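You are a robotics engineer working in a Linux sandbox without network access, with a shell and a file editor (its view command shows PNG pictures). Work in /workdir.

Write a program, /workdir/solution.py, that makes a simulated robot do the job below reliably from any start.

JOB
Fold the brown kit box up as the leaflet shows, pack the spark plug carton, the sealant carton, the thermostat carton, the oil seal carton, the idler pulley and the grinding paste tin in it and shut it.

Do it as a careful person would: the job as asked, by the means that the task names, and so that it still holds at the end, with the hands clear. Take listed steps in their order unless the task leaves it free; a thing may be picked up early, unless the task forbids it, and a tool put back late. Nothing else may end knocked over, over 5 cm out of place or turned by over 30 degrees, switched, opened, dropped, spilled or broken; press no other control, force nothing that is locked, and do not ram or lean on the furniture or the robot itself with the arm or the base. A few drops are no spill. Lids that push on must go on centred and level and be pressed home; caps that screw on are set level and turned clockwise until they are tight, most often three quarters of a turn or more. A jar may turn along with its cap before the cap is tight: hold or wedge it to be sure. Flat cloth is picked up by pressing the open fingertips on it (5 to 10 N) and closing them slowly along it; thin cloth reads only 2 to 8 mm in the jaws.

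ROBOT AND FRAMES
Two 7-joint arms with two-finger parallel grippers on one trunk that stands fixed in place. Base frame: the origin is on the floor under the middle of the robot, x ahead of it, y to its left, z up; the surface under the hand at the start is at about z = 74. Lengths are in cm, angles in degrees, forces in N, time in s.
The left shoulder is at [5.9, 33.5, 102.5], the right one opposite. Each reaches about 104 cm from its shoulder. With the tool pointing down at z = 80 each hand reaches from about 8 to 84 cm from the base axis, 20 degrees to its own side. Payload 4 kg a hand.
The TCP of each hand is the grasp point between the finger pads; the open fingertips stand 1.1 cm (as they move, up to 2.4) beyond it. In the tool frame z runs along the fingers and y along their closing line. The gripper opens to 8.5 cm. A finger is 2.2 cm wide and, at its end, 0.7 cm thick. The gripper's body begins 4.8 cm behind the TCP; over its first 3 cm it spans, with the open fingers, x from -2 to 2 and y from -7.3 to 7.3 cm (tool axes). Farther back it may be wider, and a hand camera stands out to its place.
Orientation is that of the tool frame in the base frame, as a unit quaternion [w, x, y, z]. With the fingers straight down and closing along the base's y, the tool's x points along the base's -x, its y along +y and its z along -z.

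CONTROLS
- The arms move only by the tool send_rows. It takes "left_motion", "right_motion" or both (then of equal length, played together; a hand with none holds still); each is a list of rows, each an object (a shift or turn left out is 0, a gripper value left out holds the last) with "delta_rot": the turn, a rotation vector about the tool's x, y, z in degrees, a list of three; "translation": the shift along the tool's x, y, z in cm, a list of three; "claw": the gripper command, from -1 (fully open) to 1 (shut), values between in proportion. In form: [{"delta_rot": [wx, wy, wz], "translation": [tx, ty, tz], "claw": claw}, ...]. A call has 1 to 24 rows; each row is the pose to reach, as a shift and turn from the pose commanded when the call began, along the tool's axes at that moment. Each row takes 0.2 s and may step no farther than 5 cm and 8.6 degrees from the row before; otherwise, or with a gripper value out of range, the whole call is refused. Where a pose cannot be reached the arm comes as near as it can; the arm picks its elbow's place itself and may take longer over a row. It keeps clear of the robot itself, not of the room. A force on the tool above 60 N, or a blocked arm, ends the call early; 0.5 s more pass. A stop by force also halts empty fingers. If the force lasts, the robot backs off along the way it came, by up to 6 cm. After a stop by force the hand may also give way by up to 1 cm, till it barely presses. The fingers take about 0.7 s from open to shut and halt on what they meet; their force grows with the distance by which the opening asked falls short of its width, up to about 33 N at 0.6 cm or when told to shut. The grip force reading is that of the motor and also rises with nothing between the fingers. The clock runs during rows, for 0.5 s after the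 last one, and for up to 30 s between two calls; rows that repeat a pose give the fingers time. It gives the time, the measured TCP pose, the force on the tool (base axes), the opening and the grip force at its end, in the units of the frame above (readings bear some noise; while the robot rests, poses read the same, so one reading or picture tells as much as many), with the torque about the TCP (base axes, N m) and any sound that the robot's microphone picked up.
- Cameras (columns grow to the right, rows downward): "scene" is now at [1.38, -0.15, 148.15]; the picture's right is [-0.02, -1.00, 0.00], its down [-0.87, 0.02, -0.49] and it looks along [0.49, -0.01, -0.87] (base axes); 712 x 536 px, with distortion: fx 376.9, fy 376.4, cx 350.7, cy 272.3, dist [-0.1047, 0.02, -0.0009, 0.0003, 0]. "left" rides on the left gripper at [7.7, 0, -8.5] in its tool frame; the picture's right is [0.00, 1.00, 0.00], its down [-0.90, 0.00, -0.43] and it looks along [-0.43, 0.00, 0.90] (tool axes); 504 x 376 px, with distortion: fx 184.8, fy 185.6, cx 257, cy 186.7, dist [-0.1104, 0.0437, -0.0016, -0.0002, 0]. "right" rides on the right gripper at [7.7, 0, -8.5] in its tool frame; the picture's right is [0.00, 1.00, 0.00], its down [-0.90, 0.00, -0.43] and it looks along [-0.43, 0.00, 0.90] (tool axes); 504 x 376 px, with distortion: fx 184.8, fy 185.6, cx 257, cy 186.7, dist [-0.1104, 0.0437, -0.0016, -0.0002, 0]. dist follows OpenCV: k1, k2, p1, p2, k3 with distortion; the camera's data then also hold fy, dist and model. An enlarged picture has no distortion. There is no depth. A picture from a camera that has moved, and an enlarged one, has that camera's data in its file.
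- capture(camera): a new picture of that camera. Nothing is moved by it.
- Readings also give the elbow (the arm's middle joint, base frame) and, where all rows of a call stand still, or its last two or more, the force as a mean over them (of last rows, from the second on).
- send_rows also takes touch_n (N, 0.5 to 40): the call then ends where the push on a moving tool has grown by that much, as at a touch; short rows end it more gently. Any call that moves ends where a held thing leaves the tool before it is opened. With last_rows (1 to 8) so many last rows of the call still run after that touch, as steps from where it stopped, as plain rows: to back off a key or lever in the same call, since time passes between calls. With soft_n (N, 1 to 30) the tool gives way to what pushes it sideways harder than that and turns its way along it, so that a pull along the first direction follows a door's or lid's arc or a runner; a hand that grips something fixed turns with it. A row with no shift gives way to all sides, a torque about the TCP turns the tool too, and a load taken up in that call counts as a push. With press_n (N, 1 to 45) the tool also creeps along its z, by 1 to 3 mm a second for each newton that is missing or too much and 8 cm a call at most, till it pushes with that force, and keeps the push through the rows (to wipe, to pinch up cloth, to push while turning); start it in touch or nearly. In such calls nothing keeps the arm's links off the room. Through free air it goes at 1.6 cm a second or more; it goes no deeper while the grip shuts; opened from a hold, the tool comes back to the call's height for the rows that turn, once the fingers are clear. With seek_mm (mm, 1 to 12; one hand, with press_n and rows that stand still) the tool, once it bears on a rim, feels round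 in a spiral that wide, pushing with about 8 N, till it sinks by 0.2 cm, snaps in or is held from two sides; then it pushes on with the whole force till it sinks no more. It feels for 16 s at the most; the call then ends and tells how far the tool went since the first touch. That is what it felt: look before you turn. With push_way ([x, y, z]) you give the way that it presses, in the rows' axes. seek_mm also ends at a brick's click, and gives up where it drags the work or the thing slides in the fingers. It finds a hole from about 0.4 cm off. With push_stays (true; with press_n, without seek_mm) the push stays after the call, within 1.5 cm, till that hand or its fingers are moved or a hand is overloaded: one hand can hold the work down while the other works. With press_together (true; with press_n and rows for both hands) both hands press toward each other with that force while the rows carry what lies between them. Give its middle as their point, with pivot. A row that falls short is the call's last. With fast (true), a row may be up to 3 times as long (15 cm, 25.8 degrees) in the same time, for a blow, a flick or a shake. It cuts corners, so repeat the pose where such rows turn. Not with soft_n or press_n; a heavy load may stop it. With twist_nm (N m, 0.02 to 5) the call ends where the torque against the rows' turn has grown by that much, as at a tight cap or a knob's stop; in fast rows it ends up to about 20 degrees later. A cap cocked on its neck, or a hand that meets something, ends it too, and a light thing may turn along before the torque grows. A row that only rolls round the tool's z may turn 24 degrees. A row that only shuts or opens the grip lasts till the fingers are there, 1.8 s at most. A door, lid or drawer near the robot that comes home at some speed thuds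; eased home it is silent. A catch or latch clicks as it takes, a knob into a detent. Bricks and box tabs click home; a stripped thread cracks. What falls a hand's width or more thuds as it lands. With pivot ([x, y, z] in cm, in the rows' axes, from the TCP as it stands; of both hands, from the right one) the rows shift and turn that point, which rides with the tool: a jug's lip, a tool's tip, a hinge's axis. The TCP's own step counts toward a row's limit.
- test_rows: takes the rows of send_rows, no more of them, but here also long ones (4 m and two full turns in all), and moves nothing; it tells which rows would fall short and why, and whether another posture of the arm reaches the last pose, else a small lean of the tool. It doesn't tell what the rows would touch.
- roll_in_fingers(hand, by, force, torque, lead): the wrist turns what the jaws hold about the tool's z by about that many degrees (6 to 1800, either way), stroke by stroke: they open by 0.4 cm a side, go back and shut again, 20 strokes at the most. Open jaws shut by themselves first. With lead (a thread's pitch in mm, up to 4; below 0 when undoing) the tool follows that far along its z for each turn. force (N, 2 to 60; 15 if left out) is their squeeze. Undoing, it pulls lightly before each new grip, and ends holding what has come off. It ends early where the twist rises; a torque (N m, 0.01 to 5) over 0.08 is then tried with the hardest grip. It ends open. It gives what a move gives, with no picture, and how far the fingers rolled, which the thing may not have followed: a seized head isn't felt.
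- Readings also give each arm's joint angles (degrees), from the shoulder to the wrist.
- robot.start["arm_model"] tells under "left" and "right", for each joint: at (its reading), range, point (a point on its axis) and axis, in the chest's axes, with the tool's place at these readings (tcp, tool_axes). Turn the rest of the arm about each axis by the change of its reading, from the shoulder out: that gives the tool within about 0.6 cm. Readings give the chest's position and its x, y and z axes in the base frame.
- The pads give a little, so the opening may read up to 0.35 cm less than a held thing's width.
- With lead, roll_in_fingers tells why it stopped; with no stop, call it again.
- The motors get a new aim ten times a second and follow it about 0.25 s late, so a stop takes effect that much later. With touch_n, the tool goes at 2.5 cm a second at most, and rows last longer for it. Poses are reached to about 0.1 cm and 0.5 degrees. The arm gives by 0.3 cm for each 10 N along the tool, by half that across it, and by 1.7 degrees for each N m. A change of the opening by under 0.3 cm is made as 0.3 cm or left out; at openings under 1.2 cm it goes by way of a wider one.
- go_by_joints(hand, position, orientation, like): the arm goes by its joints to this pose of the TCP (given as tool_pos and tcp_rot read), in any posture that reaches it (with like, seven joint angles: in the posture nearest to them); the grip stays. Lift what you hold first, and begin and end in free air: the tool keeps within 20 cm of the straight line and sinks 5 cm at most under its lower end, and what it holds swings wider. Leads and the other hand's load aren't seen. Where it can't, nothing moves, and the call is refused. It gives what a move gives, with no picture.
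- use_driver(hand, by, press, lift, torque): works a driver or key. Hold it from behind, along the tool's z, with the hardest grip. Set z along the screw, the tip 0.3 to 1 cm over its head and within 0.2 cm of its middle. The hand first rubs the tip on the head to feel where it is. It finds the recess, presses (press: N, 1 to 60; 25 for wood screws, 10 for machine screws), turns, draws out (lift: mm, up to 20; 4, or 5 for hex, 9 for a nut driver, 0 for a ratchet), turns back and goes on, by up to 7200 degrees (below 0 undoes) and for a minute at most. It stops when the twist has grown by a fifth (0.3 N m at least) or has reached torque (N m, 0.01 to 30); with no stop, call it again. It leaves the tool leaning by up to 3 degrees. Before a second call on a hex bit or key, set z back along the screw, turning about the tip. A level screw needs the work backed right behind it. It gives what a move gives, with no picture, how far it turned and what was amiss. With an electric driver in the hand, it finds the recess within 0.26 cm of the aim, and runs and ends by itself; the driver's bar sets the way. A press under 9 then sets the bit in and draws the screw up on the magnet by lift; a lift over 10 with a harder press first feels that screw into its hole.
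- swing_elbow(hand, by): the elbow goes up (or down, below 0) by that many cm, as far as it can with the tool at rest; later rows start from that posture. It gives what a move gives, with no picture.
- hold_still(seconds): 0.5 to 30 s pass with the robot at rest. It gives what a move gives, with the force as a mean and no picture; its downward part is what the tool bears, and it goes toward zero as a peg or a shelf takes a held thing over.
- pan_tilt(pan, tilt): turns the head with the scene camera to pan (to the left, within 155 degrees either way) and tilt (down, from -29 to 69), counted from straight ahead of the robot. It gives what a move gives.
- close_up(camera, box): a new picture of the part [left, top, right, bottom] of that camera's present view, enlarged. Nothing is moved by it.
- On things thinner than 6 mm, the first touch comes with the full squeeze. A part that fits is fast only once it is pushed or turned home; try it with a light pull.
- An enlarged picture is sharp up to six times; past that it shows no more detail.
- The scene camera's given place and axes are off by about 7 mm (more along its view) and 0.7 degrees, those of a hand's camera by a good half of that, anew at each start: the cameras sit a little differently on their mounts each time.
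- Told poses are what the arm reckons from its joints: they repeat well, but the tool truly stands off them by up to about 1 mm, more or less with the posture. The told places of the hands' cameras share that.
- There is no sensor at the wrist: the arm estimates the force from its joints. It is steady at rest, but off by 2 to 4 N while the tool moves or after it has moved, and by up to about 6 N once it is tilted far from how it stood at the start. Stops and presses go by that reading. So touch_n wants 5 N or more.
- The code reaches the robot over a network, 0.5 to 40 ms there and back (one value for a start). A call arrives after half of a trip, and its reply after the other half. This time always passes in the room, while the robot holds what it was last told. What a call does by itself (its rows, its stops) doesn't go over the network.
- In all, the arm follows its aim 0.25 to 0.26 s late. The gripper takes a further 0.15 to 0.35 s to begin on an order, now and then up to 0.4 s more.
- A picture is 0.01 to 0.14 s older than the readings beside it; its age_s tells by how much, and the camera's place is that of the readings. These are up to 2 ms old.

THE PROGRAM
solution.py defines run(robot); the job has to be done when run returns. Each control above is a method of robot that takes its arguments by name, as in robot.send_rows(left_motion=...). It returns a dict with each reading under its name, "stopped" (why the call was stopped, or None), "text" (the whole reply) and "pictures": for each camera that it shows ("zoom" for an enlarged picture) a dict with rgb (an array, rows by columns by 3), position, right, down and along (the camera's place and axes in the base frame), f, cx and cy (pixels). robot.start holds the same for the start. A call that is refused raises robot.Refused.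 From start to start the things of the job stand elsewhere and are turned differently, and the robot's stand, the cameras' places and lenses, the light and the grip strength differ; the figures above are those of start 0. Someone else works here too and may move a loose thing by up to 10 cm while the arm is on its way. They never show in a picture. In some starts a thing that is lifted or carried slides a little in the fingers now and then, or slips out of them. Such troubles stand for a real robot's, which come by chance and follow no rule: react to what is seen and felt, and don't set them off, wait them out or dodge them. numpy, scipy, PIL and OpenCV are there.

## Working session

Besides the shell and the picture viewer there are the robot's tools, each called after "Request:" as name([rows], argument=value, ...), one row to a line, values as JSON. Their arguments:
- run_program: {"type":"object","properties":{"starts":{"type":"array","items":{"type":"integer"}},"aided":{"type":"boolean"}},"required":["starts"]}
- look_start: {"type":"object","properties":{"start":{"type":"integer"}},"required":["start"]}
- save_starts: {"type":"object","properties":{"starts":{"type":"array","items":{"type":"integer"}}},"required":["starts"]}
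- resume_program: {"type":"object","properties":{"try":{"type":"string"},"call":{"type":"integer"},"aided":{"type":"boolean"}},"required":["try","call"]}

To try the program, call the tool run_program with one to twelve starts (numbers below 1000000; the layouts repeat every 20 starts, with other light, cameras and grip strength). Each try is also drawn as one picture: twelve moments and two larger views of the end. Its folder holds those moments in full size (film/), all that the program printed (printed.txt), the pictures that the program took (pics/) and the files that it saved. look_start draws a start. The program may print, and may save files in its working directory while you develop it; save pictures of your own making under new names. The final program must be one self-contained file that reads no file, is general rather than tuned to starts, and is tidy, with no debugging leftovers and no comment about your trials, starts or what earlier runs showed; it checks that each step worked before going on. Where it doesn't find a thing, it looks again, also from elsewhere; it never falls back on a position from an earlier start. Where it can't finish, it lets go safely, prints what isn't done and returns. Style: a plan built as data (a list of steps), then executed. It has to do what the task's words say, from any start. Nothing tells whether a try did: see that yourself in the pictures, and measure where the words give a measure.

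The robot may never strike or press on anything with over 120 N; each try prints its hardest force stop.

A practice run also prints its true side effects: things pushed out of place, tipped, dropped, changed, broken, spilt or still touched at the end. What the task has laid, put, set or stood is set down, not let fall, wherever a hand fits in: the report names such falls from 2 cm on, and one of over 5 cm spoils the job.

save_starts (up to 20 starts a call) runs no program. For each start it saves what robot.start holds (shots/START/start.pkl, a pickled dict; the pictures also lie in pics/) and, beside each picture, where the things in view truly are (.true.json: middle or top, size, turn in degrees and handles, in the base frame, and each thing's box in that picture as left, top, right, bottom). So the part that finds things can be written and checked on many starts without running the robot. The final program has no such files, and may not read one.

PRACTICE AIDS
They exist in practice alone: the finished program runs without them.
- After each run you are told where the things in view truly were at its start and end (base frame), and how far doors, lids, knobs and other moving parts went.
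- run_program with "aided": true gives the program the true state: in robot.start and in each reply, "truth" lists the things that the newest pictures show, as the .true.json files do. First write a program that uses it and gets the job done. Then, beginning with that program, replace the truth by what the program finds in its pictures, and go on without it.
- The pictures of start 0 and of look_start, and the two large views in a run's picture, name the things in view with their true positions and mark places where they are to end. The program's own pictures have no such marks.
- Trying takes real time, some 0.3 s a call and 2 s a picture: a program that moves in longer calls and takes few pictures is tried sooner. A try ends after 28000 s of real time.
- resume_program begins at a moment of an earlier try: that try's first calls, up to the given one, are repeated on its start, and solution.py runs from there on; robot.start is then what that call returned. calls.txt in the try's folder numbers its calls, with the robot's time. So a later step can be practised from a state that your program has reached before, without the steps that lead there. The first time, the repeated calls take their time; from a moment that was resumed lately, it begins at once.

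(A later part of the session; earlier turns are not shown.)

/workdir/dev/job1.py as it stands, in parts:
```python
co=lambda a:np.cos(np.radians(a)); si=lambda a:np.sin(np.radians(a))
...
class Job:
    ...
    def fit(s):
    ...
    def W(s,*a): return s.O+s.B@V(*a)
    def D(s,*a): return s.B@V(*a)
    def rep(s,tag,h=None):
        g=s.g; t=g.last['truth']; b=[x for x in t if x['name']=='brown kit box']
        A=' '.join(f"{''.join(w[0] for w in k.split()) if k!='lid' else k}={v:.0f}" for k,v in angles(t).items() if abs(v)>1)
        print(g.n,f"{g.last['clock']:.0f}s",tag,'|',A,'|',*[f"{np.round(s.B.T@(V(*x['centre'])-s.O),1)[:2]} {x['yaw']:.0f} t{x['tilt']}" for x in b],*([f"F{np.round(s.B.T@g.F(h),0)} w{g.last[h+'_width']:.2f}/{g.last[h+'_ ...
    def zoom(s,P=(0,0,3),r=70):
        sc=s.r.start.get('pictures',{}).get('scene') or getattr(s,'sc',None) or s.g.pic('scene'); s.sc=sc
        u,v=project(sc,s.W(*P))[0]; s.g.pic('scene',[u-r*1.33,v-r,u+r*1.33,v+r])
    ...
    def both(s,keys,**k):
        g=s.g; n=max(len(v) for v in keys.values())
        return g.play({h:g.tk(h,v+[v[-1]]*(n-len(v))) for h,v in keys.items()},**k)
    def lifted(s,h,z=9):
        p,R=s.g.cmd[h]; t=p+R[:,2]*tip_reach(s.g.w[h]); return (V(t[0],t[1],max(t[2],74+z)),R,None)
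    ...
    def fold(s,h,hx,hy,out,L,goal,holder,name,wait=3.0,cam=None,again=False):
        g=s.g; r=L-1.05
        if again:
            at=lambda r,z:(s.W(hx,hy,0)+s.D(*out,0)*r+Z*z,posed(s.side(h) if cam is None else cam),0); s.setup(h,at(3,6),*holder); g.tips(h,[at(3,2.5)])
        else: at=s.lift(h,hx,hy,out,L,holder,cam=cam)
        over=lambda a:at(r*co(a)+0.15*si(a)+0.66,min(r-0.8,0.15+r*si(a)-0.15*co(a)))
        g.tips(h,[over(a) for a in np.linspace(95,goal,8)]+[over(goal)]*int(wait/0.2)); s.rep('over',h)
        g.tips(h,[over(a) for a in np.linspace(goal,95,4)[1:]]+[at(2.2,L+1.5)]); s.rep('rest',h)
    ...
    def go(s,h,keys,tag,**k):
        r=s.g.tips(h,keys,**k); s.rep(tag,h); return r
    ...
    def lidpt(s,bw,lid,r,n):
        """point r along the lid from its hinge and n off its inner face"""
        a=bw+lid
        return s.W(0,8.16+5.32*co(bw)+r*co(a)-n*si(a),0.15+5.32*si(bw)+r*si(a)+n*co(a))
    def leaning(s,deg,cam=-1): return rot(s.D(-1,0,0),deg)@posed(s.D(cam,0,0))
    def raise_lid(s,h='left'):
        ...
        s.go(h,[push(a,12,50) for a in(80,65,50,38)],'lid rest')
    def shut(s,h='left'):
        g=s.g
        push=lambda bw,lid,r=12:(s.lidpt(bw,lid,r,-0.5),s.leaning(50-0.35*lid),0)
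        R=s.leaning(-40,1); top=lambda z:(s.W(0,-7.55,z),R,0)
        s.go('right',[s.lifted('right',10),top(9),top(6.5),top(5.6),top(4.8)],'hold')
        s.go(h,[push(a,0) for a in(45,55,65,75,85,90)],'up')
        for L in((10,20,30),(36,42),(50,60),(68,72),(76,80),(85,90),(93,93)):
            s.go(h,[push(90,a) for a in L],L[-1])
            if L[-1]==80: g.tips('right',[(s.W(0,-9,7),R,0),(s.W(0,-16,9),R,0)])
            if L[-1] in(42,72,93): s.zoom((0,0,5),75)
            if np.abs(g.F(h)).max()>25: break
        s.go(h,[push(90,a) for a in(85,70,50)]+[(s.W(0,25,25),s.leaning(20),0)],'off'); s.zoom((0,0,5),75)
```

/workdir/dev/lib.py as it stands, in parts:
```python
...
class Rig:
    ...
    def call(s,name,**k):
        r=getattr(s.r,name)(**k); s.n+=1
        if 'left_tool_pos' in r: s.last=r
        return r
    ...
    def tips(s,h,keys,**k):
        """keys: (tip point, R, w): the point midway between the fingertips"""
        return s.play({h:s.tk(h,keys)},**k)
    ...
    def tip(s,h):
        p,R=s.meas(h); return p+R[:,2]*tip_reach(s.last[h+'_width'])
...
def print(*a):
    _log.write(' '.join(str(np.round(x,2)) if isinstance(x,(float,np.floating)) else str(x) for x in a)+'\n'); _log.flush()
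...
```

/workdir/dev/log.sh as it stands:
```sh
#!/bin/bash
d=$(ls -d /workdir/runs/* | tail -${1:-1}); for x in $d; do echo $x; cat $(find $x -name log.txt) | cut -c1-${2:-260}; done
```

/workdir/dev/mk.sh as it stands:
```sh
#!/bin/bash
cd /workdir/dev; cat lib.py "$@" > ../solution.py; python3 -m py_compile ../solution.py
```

Request:
resume_program(try="047_start8", call=80, aided=true)

```text
start 8: the program ran to its end; ended at 287 s after 35 calls; force stops 0; side effects: none; picture: runs/050_start8/film.png
truly, at the start (base frame, cm): brown kit box middle [57.3, -7.8, 74.1], turned -12.0 degrees; spark plug carton middle [50.3, 32.0, 75.2], turned -80.0 degrees; brown kit box inside top [57.3, -7.6, 74.3], turned -12.0 degrees; sealant carton middle [82.1, 26.1, 75.1], turned 116.0 degrees; thermostat carton middle [42.3, -30.4, 75.4], turned -28.0 degrees; oil seal carton middle [47.0, -42.9, 74.9], turned 136.0 degrees; idler pulley middle [72.9, -37.5, 75.2], turned 147.0 degrees; grinding paste tin middle [60.2, 37.0, 75.2], turned -136.0 degrees; brown kit box inner wall middle [53.8, -24.1, 74.1], turned to -0.0 degrees (shut 90.0, open 0.0); brown kit box wall top middle [54.4, -21.3, 74.1], turned to -0.0 degrees (shut 90.0, open 0.0); brown kit box front wall middle [55.0, -18.4, 74.1], turned to -0.0 degrees (shut 90.0, open 0.0); brown kit box right front ear middle [68.1, -21.1, 74.1], turned to -0.0 degrees (shut 90.0, open 0.0); brown kit box left lid wing middle [49.8, 15.8, 74.1], turned to 0.0 degrees (shut 90.0, open 0.0); brown kit box left front ear middle [42.0, -15.5, 74.1], turned to -0.0 degrees (shut 90.0, open 0.0); brown kit box lid middle [61.7, 12.9, 74.1], turned to 0.0 degrees (shut 90.0, open 0.0); brown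 kit box lid flap middle [63.8, 22.5, 74.1], turned to 0.0 degrees (shut 90.0, open 0.0)
truly, at the end (base frame, cm): brown kit box middle [56.0, -9.3, 74.1], turned -7.0 degrees; spark plug carton middle [50.3, 32.0, 75.2], turned -80.0 degrees; brown kit box inside top [56.0, -9.1, 74.3], turned -7.0 degrees; sealant carton middle [82.1, 26.1, 75.1], turned 116.0 degrees; thermostat carton middle [42.3, -30.4, 75.4], turned -28.0 degrees; oil seal carton middle [47.0, -42.9, 74.9], turned 136.0 degrees; idler pulley middle [72.9, -37.5, 75.2], turned 147.0 degrees; grinding paste tin middle [60.2, 37.0, 75.2], turned -136.0 degrees; brown kit box wall top middle [55.0, -17.1, 79.5], turned to 85.6 degrees (shut 90.0, open 0.0); brown kit box front wall middle [55.0, -17.4, 76.8], turned to 89.5 degrees (shut 90.0, open 0.0); brown kit box inner wall middle [55.1, -16.7, 76.9], turned to 93.6 degrees (shut 90.0, open 0.0); brown kit box lid flap middle [57.0, -1.7, 92.8], turned to 99.4 degrees (shut 90.0, open 0.0); brown kit box right side middle [66.5, -10.6, 76.8], turned to 90.6 degrees (shut 90.0, open 0.0); brown kit box left side middle [45.4, -8.0, 76.8], turned to 89.6 degrees (shut 90.0, open 0.0); brown kit box lid middle [57.3, 1.3, 85.8], turned to 46.9 degrees (shut 90.0, open 0.0); brown kit box right lid wing middle [66.9, -2.0, 85.9], turned to 97.9 degrees (shut 90.0, open 0.0)
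truly, parts that move: brown kit box inner wall turns from 90 (shut) to 0 (open) degrees: -0 at the start, -0 to 93.6 on the way, 93.6 at the end; brown kit box wall top turns from 90 (shut) to 0 (open) degrees: -0 at the start, -0 to 85.9 on the way, 85.6 at the end; brown kit box front wall turns from 90 (shut) to 0 (open) degrees: -0 at the start, -0 to 90.5 on the way, 89.5 at the end; brown kit box right front ear turns from 90 (shut) to 0 (open) degrees: -0 at the start, -0 to -0 on the way, -0 at the end; brown kit box left lid wing turns from 90 (shut) to 0 (open) degrees: 0 at the start, 0 to 168.7 on the way, 89.5 at the end; brown kit box left front ear turns from 90 (shut) to 0 (open) degrees: -0 at the start, -0 to 90 on the way, 89.6 at the end; brown kit box lid turns from 90 (shut) to 0 (open) degrees: 0 at the start, -7.2 to 91.1 on the way, 46.9 at the end; brown kit box lid flap turns from 90 (shut) to 0 (open) degrees: 0 at the start, 0 to 100.8 on the way, 99.4 at the end
```

```bash
cd /workdir; dev/log.sh; python3 dev/show.py c3 w500 125:300
```

```text
/workdir/runs/050_start8
  GAP 1.6 row 7 of 26
5 229s over | llw=169 rlw=87 lf=100 rbe=88 lbe=88 rs=91 | [0.1 0.1] -7 t0 F[-0.  0.  3.] w0.00/26 tip[-7.4 23.   0.8]
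  GAP 2.4 row 0 of 4
6 232s rest | rlw=87 llw=98 lf=100 rbe=88 lbe=88 rs=91 | [0.1 0.1] -7 t0 F[ 1.  1. -0.] w0.00/26 tip[-12.5  23.    6. ]
  GAP 1.6 row 7 of 26
10 243s over | rlw=168 llw=98 lf=100 lbe=88 rbe=88 ls=90 | [0. 0.] -7 t0 F[0. 0. 3.] w0.00/26 tip[ 7.4 23.   0.9]
  GAP 2.4 row 0 of 4
11 245s rest | llw=98 rlw=98 lf=100 lbe=88 rbe=88 ls=90 | [0. 0.] -7 t0 F[ 0. -0. -2.] w0.00/26 tip[12.3 23.   6. ]
14 256s lid up | llw=89 iw=93 bw=70 rs=91 fw=90 wt=86 rbe=89 lid=-7 | [0.1 0.1] -7 t0 F[ 4.  5. -4.] w0.29/28 tip[-10.2  12.   13.6]
16 264s free | lf=100 iw=93 rs=91 fw=90 wt=86 rbe=88 lid=-2 bw=19 | [0.2 0.1] -7 t0 F[ 0. -1.  0.] w0.00/27 tip[-0.1 28.   4.1]
19 268s lid 90 | lf=100 lid=8 bw=87 iw=93 rs=91 fw=90 rbe=90 wt=86 | [0.2 0.1] -7 t0 F[-1.  1.  0.] w0.00/27 tip[-0.   7.8 17.6]
20 270s lid rest | lf=100 iw=93 rs=91 fw=90 wt=86 rbe=88 bw=40 | [0.2 0.1] -7 t0 F[ 0. -1. -0.] w0.00/27 tip[-0.1 22.2 10.3]
21 274s hold | wt=86 lf=100 fw=90 iw=94 rlw=98 llw=90 rs=91 | [-0.1 -0. ] -7 t0 F[-6. -2. 22.] w0.00/26 tip[ 0.  -7.4  5.7]
22 276s up | wt=86 lf=100 fw=90 iw=94 lid=6 rlw=98 llw=90 rs=91 | [-0.1 -0. ] -7 t0 F[ 2. -1. -0.] w0.00/27 tip[ 0.   8.7 17.5]
23 277s 30 | wt=86 fw=90 iw=94 lf=100 lid=27 rlw=98 llw=90 rs=91 | [-0.1 -0. ] -7 t0 F[-0.  2.  1.] w0.00/26 tip[-0.   2.7 16.2]
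24 278s 42 | wt=86 fw=90 iw=94 lf=100 lid=39 rlw=98 llw=90 rs=91 | [-0.1 -0. ] -7 t0 F[0. 1. 1.] w0.00/27 tip[ 0.   0.5 14.8]
26 279s 60 | wt=86 fw=90 iw=94 lid=56 lf=100 lfe=90 rlw=98 llw=90 | [-0.1 -0. ] -7 t0 F[1. 0. 2.] w0.00/27 tip[-0.  -1.9 12.1]
27 280s 72 | wt=86 lf=101 fw=90 lid=70 iw=94 lfe=90 rlw=98 llw=90 | [-0.1 -0. ] -7 t0 F[ 1. -0.  1.] w0.00/27 tip[-0.  -3.1  9.7]
29 281s 80 | lf=101 wt=86 lid=77 fw=90 iw=94 lfe=90 rlw=98 llw=90 | [-0.1 -0. ] -7 t0 F[ 1. -1.  2.] w0.00/26 tip[-0.1 -3.5  8.1]
31 283s 90 | lid=87 wt=86 lf=100 iw=94 fw=90 lfe=90 rlw=98 llw=90 | [-0.  -0.7] -7 t0 F[ 0. -1.  1.] w0.00/26 tip[-0.  -3.9  6.1]
32 284s 93 | lid=91 wt=86 lf=99 iw=94 fw=90 lfe=90 rlw=98 llw=90 | [-0.  -0.7] -7 t0 F[ 0. -1.  2.] w0.00/26 tip[-0.  -3.8  5.4]
34 286s off | wt=86 fw=90 iw=94 lfe=90 lf=99 rs=91 ls=90 lid=47 | [-0.  -0.7] -7 t0 F[ 1. -0. -0.] w0.00/26 tip[ 0. 25. 25.]
/workdir/runs/050_start8 6
```

View /workdir/pics/t.png

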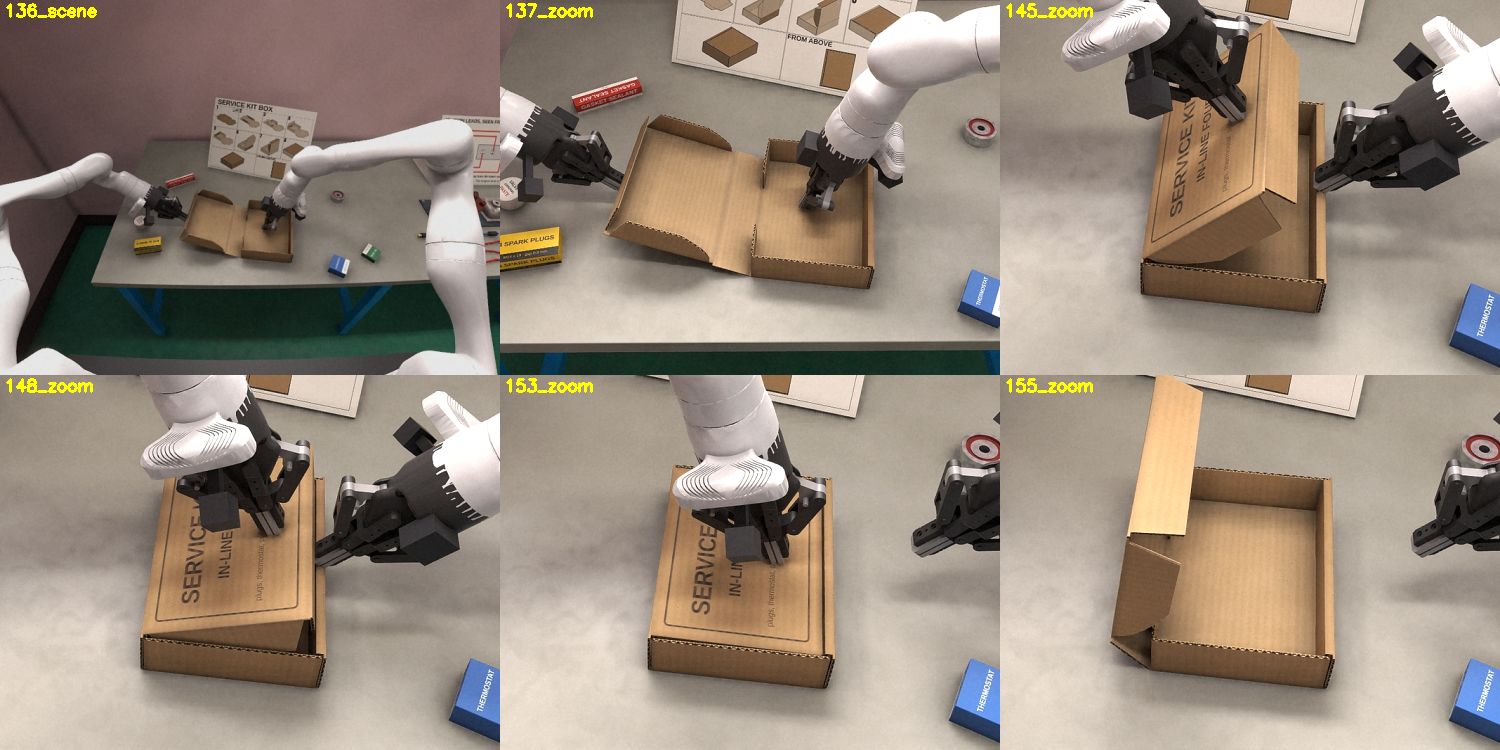

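```bash
cd /workdir/dev; sed -n 72,80p ../runs/047_start8/calls.txt; python3 - <<'E'
s=open('job1.py').read()
b=s.index("    def shut")
s=s[:b]+'''    def shut(s,h='left'):
        g=s.g
        push=lambda bw,lid,r=11:(s.lidpt(bw,lid,r,-0.5),s.leaning(50-0.3*lid),0)
        R=s.leaning(-55,1); top=lambda z,y=-7.35:(s.W(0,y,z),R,0)
        def tuck(lid,f,d=2.1):
            p=s.lidpt(90,lid,15.25+d*co(f)+0.15*si(f),d*si(f)-0.15*co(f)); return (p+s.D(0,-0.38,-0.54),R,0)
        s.go('right',[s.lifted('right',10),top(9),top(7),top(6),top(5.3)],'hold')
        s.go(h,[push(a,0) for a in(45,55,65,75,85,90)]+[push(90,a) for a in(10,20,30,36,42,48)],'up')
        s.go('right',[top(7,-9),top(7,-14)],'clear')
        s.go(h,[push(90,a) for a in(56,64,69,69)],'low'); s.zoom((0,0,5),75)
        s.go('right',[tuck(69,50,3.2)[:1]+(R,0)]+[tuck(69,f,d) for f,d in((70,3),(90,2.6),(105,2.3),(115,2.1),(115,2.1))],'tuck'); s.zoom((0,0,5),75)
        s.both({h:[push(90,a) for a in(72,75,78,80,80)],'right':[tuck(a,115) for a in(71,73,75,77,77)]}); s.rep('in',h); s.rep('in','right')
        p=g.tip('right'); s.go('right',[(p+s.D(0,-2,0.3),R,0),top(9,-15)],'away'); s.zoom((0,0,5),75)
        s.go(h,[push(90,a) for a in(84,88,92,94)]+[push(90,94)]*15,'home')
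        p=g.tip(h); R=g.cmd[h][1]
        s.go(h,[(p+Z*z,R,0) for z in(0.5,1,2,4,8)],'off'); s.zoom((0,0,5),75)
        for i in range(3): g.call('hold_still',seconds=5); s.zoom((0,0,5),75); g.last=g.lp; s.rep('wait',h)
'''
open('job1.py','w').write(s)
E
cat > e14.py <<'E'
def run(robot):
    s=j=Job(robot); g=j.g
    g.tips('left',[(s.W(0,32,7),s.leaning(0),0)])
    for sx in(-1,1):
        j.fold('left',sx*10.2,23,(sx,0),4.5,170,(-4*sx,21.5),'',wait=3.6,again=True); j.fit()
    j.raise_lid(); j.fit(); j.shut()
E
./mk.sh job1.py e14.py; python3 fake.py 8 2>&1|grep -i -e gap -e error
```

```text
72 199.0 s send_rows
73 201.7 s send_rows
74 205.8 s send_rows
75 208.4 s send_rows
76 211.5 s send_rows
77 214.6 s send_rows
78 216.0 s send_rows
79 216.0 s capture
80 216.0 s close_up
  GAP 1.6 row 7 of 26
  GAP 1.6 row 7 of 26
```

Request:
resume_program(try="047_start8", call=75, aided=true)

```text
start 8: the program crashed; ended at 288 s after 36 calls; force stops 0; side effects: kit box lid is still touched; picture: runs/051_start8/film.png
truly, at the start (base frame, cm): brown kit box middle [57.3, -7.8, 74.1], turned -12.0 degrees; spark plug carton middle [50.3, 32.0, 75.2], turned -80.0 degrees; brown kit box inside top [57.3, -7.6, 74.3], turned -12.0 degrees; sealant carton middle [82.1, 26.1, 75.1], turned 116.0 degrees; thermostat carton middle [42.3, -30.4, 75.4], turned -28.0 degrees; oil seal carton middle [47.0, -42.9, 74.9], turned 136.0 degrees; idler pulley middle [72.9, -37.5, 75.2], turned 147.0 degrees; grinding paste tin middle [60.2, 37.0, 75.2], turned -136.0 degrees; brown kit box inner wall middle [53.8, -24.1, 74.1], turned to -0.0 degrees (shut 90.0, open 0.0); brown kit box wall top middle [54.4, -21.3, 74.1], turned to -0.0 degrees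 (shut 90.0, open 0.0); brown kit box front wall middle [55.0, -18.4, 74.1], turned to -0.0 degrees (shut 90.0, open 0.0); brown kit box right front ear middle [68.1, -21.1, 74.1], turned to -0.0 degrees (shut 90.0, open 0.0); brown kit box left lid wing middle [49.8, 15.8, 74.1], turned to 0.0 degrees (shut 90.0, open 0.0); brown kit box left front ear middle [42.0, -15.5, 74.1], turned to -0.0 degrees (shut 90.0, open 0.0); brown kit box lid middle [61.7, 12.9, 74.1], turned to 0.0 degrees (shut 90.0, open 0.0); brown kit box lid flap middle [63.8, 22.5, 74.1], turned to 0.0 degrees (shut 90.0, open 0.0)
truly, at the end (base frame, cm): brown kit box middle [54.9, -23.5, 74.1], turned -16.0 degrees; spark plug carton middle [50.3, 32.0, 75.2], turned -80.0 degrees; brown kit box inside top [55.0, -23.3, 74.3], turned -16.0 degrees; sealant carton middle [82.1, 26.1, 75.1], turned 116.0 degrees; thermostat carton middle [41.9, -31.2, 75.4], turned -23.0 degrees; oil seal carton middle [47.0, -42.9, 74.9], turned 136.0 degrees; idler pulley middle [72.9, -37.5, 75.2], turned 147.0 degrees; grinding paste tin middle [60.2, 37.0, 75.2], turned -136.0 degrees; brown kit box lid middle [57.8, -13.7, 86.7], turned to 24.2 degrees (shut 90.0, open 0.0); brown kit box wall top middle [52.7, -31.0, 79.5], turned to 85.8 degrees (shut 90.0, open 0.0); brown kit box lid flap middle [57.4, -15.1, 96.0], turned to 39.8 degrees (shut 90.0, open 0.0); brown kit box inner wall middle [52.8, -30.6, 76.9], turned to 93.4 degrees (shut 90.0, open 0.0); brown kit box left lid wing middle [47.4, -12.7, 87.0], turned to 89.1 degrees (shut 90.0, open 0.0); brown kit box front wall middle [52.6, -31.3, 76.8], turned to 89.5 degrees (shut 90.0, open 0.0); brown kit box left front ear middle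 [45.3, -28.8, 76.8], turned to 89.6 degrees (shut 90.0, open 0.0); brown kit box left side middle [44.7, -20.5, 76.8], turned to 89.6 degrees (shut 90.0, open 0.0)
truly, parts that move: brown kit box inner wall turns from 90 (shut) to 0 (open) degrees: -0 at the start, -0 to 93.4 on the way, 93.4 at the end; brown kit box wall top turns from 90 (shut) to 0 (open) degrees: -0 at the start, -0 to 86.3 on the way, 85.8 at the end; brown kit box front wall turns from 90 (shut) to 0 (open) degrees: -0 at the start, -0 to 89.6 on the way, 89.5 at the end; brown kit box right front ear turns from 90 (shut) to 0 (open) degrees: -0 at the start, -0 to -0 on the way, -0 at the end; brown kit box left lid wing turns from 90 (shut) to 0 (open) degrees: 0 at the start, 0 to 162.1 on the way, 89.1 at the end; brown kit box left front ear turns from 90 (shut) to 0 (open) degrees: -0 at the start, -0 to 89.6 on the way, 89.6 at the end; brown kit box lid turns from 90 (shut) to 0 (open) degrees: 0 at the start, -7.9 to 43.2 on the way, 24.2 at the end; brown kit box lid flap turns from 90 (shut) to 0 (open) degrees: 0 at the start, 0 to 84.7 on the way, 39.8 at the end
Traceback (most recent call last):
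  File "solution.py", line 311, in run
    j.raise_lid(); j.fit(); j.shut()
                            ~~~~~~^^
  File "solution.py", line 305, in shut
    for i in range(3): g.call('hold_still',seconds=5); s.zoom((0,0,5),75); g.last=g.lp; s.rep('wait',h)
                                                                                        ~~~~~^^^^^^^^^^
  File "solution.py", line 195, in rep
    print(g.n,f"{g.last['clock']:.0f}s",tag,'|',A,'|',*[f"{np.round(s.B.T@(V(*x['centre'])-s.O),1)[:2]} {x['yaw']:.0f} t{x['tilt']}" for x in b],*([f"F{np.round(s.B.T@g.F(h),0)} w{g.last[h+'_width']:.2f}/{g.last[h+'_grip_force']:.0f} tip{np.round(s.B.T@(g.tip(h)-s.O),1)}"] if h else []))
                 ~~~~~~^^^^^^^^^
KeyError: 'clock'
```

```bash
cd /workdir; dev/log.sh; python3 dev/show.py c3 w500 125:300
```

```text
/workdir/runs/051_start8
  GAP 1.6 row 7 of 26
6 222s over | llw=162 rlw=87 lf=40 rbe=88 lbe=88 rs=91 | [0.1 0.1] -7 t0 F[1. 1. 3.] w0.00/26 tip[-7.4 22.8  1.2]
7 223s rest | rlw=87 llw=95 lf=40 rbe=88 lbe=88 rs=91 | [0.1 0.1] -7 t0 F[ 0.  1. -1.] w0.00/26 tip[-12.4  22.9   6.2]
  GAP 1.6 row 7 of 26
11 234s over | rlw=162 llw=95 lf=40 lbe=88 rbe=88 ls=90 | [0. 0.] -7 t0 F[ 1. -1.  3.] w0.00/26 tip[ 7.5 22.8  1.3]
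12 236s rest | llw=95 rlw=95 lf=40 lbe=88 rbe=88 ls=90 | [0. 0.] -7 t0 F[ 1.  1. -1.] w0.00/26 tip[12.4 22.8  6.2]
15 247s lid up | llw=89 iw=93 bw=70 rs=91 fw=90 wt=86 rbe=89 lid=-8 | [0.1 0.1] -7 t0 F[ 5.  4. -9.] w0.29/28 tip[-10.2  11.9  13.5]
17 255s free | lf=40 iw=93 rs=91 fw=90 wt=86 rbe=88 lid=-1 bw=22 | [0.2 0.2] -7 t0 F[1. 0. 1.] w0.00/27 tip[ 0.  27.8  4.1]
20 259s lid 90 | lf=40 lid=8 bw=87 iw=93 rs=91 fw=90 wt=86 rbe=90 | [0.2 0.2] -7 t0 F[ 0.  0. -1.] w0.00/27 tip[-0.1  7.9 17.8]
21 262s lid rest | lf=40 iw=93 rs=91 fw=90 wt=86 rbe=88 bw=42 | [0.2 0.2] -7 t0 F[ 0. -0.  0.] w0.00/27 tip[-0.  22.  10.5]
22 266s hold | wt=86 lf=40 fw=90 iw=93 lfe=90 llw=89 rlw=95 | [-0.1 -0.3] -7 t0 F[-4. -1. 16.] w0.00/27 tip[-0.1 -7.4  6. ]
23 269s up | wt=86 fw=90 lid=43 iw=93 lf=40 lfe=90 rlw=95 llw=89 | [-0.1 -0.3] -7 t0 F[2. 0. 1.] w0.00/26 tip[ 0.   0.2 13.6]
24 270s clear | lid=21 wt=86 lf=40 iw=93 fw=90 lfe=90 llw=89 rlw=95 | [ -0.1 -12.8] -9 t0 F[-1.  0. -1.] w0.00/26 tip[ -0.  -14.    6.8]
25 272s low | lid=25 wt=86 iw=93 fw=90 bw=67 lf=40 llw=89 lfe=90 | [ -0.1 -13. ] -9 t0 F[-0.  1.  0.] w0.00/27 tip[-0.1 -2.  10.2]
27 274s tuck | lid=25 bw=67 lf=40 lbe=88 llw=89 rbe=89 rlw=95 wt=86 | [ -0.1 -13. ] -9 t0 F[-2. -1.  0.] w0.00/26 tip[ 0.  -6.5  8. ]
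29 276s in | lid=25 bw=70 lbe=88 rbe=89 llw=89 rlw=95 ls=90 wt=86 | [ -0.  -13.1] -9 t0 F[1. 1. 0.] w0.00/26 tip[-0.1 -2.7  8.2]
29 276s in | lid=25 bw=70 lbe=88 rbe=89 llw=89 rlw=95 ls=90 wt=86 | [ -0.  -13.1] -9 t0 F[-1.  0.  1.] w0.00/26 tip[-0.  -6.9  6. ]
30 277s away | lid=25 wt=86 iw=93 bw=70 fw=90 llw=89 lbe=88 lfe=90 | [ -0.  -13.1] -9 t0 F[-1.  0.  0.] w0.00/27 tip[ -0.  -15.1   8.8]
32 281s home | bw=73 lid=26 wt=86 iw=93 fw=90 lbe=89 rbe=89 lfe=90 | [  0.  -13.5] -10 t0 F[0. 1. 1.] w0.00/27 tip[-0.1 -3.   5.6]
33 283s off | lid=24 wt=86 lf=40 iw=93 llw=89 fw=90 lfe=90 ls=90 | [  0.7 -15. ] -16 t0 F[ 1.  0. -1.] w0.00/27 tip[-0.2 -3.  14. ]
/workdir/runs/051_start8 7
```

View /workdir/pics/t.png

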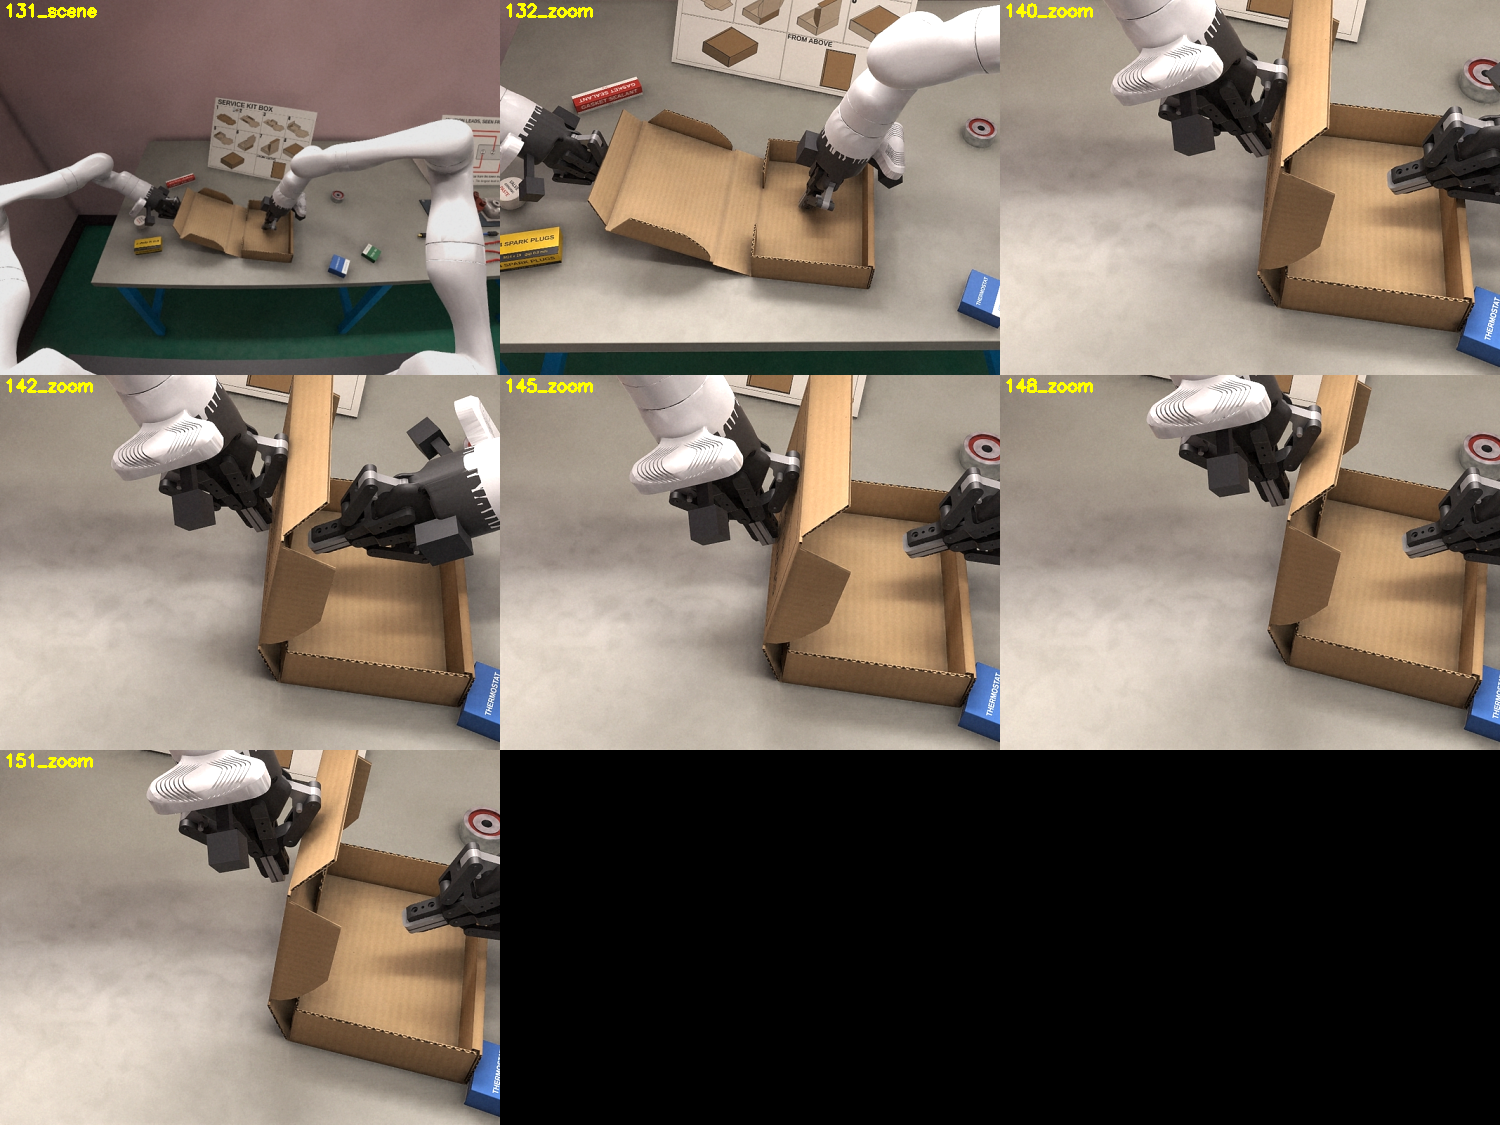

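```bash
cd /workdir/dev; cat > pack.py <<'E'
import numpy as np, itertools, sys, time
from scipy.optimize import minimize
rng=np.random.default_rng(int(sys.argv[1]))
IT={'S':(8.8,4.6,0),'L':(11.8,2.8,0),'T':(5.4,5.4,0),'O':(4.8,4.8,0),'P':(5.2,5.2,1),'G':(4.6,4.6,1)}
N=list(IT)
def shape(n,ax):  # half x, half y, radius ; ax: 0 closing along x, 1 along y
    a,b,r=IT[n]
    if r: return 0,0,a/2
    return (b/2,a/2,0) if ax==0 else (a/2,b/2,0)
def dist(c1,s1,c2,s2):
    d=np.abs(c1-c2)-np.array(s1[:2])-np.array(s2[:2])
    return (np.hypot(*np.maximum(d,0)) if d.max()>0 else d.max())-s1[2]-s2[2]
def cons(v,order,ax):
    C=v[:12].reshape(6,2); out=[]
    for k,i in enumerate(order):
        s=shape(N[i],ax[i]); c=C[i]; hx,hy=s[0]+s[2],s[1]+s[2]
        out+=[9.9-c[0]-hx,9.9+c[0]-hx,c[1]-hy+6.9,7.7-c[1]-hy]
        w=IT[N[i]][1]/2; e=np.eye(2)[ax[i]]; fs=(0.62,1.1,0) if ax[i]==0 else (1.1,0.62,0)
        if ax[i]==0: out+=[10.5-c[0]-w-1.65,10.5+c[0]-w-1.65]
        else: out+=[c[1]-w-1.65+7.33,7.67+0.0-c[1]-w-1.65+(1.5 if N[i]=='L' else 0)]
        if N[i]=='L' and ax[i]==1: out+=[3.6-c[0],3.6+c[0]]
        for j in order[:k]:
            t=shape(N[j],ax[j]); out.append(dist(c,s,C[j],t))
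            for sg in(-1,1): out.append(dist(c+sg*e*(w+0.62),fs,C[j],t))
    return np.array(out)-v[12]
best=[]; t0=time.time()
def solve(order,ax,v):
    r=minimize(lambda v:-v[12],v,jac=lambda v:-np.eye(13)[12],constraints={'type':'ineq','fun':cons,'args':(order,ax)},method='SLSQP',options={'maxiter':40})
    v=r.x.copy(); v[12]=0; v[12]=cons(v,order,ax).min(); return v
while time.time()-t0<240:
    order=list(rng.permutation(6)); ax=rng.integers(0,2,6)
    v=solve(order,ax,np.r_[(rng.uniform(-1,1,(6,2))*[7,4]).ravel(),-3])
    if v[12]>-0.5:
        for it in range(25):
            o2=list(order); a2=ax.copy(); v2=v.copy(); m=rng.integers(3)
            if m==0: i=o2.pop(rng.integers(6)); o2.insert(rng.integers(6),i)
            elif m==1: a2[rng.integers(2,6)]^=1
            else: i,j=rng.choice(np.arange(2,6),2,replace=False); C=v2[:12].reshape(6,2); C[[i,j]]=C[[j,i]]
            v2=solve(o2,a2,v2)
            if v2[12]>=v[12]-1e-3: order,ax,v=o2,a2,v2
        best.append((v[12],order,ax,v))
best.sort(key=lambda b:-b[0])
for c,order,ax,v in best[:5]: print(round(c,2),' '.join(f"{N[i]}{'xy'[ax[i]]}({v[2*i]:.2f},{v[2*i+1]:.2f})" for i in order))
E
export OMP_NUM_THREADS=1; python3 pack.py 1 > /tmp/p1 & python3 pack.py 2 > /tmp/p2; wait; cat /tmp/p1 /tmp/p2
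```

```text
0.45 Sx(-1.11,-2.05) Ty(-6.66,-2.53) Px(-5.80,4.46) Gx(5.43,-3.73) Ly(3.15,5.67) Ox(6.00,1.42)
0.41 Gy(0.05,1.39) Ly(-3.19,5.71) Ox(6.04,-3.85) Ty(6.09,2.91) Px(-0.62,-3.89) Sx(-6.14,-0.51)
0.4 Py(6.90,1.31) Tx(-0.74,-3.79) Ly(3.19,5.71) Gx(0.10,1.61) Ox(6.01,-4.09) Sx(-6.14,1.26)
0.4 Tx(-1.01,1.21) Ly(3.19,5.72) Oy(-6.52,3.21) Gx(0.72,-4.20) Px(-5.84,-3.61) Sx(6.13,-1.11)
0.36 Ly(-3.12,5.76) Sx(6.09,2.91) Ox(-5.79,-4.15) Tx(-4.60,1.31) Gx(6.20,-4.15) Py(1.10,-2.72)
0.47 Gy(-6.68,1.47) Ox(5.97,4.46) Ty(6.73,-2.47) Px(-5.78,-3.83) Ly(-2.81,5.65) Sx(0.01,-0.63)
0.46 Ly(1.73,5.66) Px(-0.50,1.19) Tx(-5.68,-3.73) Oy(-7.04,3.07) Gx(1.02,-4.14) Sx(6.08,-0.73)
0.46 Gx(1.02,-4.02) Px(-0.74,1.19) Ly(2.82,5.66) Sx(6.08,-0.61) Oy(-6.33,2.20) Tx(-5.69,-3.60)
0.46 Gx(-1.02,-4.14) Px(0.45,1.19) Ly(-3.13,5.66) Tx(5.69,-3.66) Sx(-6.09,-0.71) Oy(6.37,3.15)
0.46 Sx(0.83,-2.04) Ty(6.74,-2.51) Ox(5.99,3.92) Ly(-3.03,5.66) Px(-5.79,1.20) Gx(-5.46,-4.14)
```

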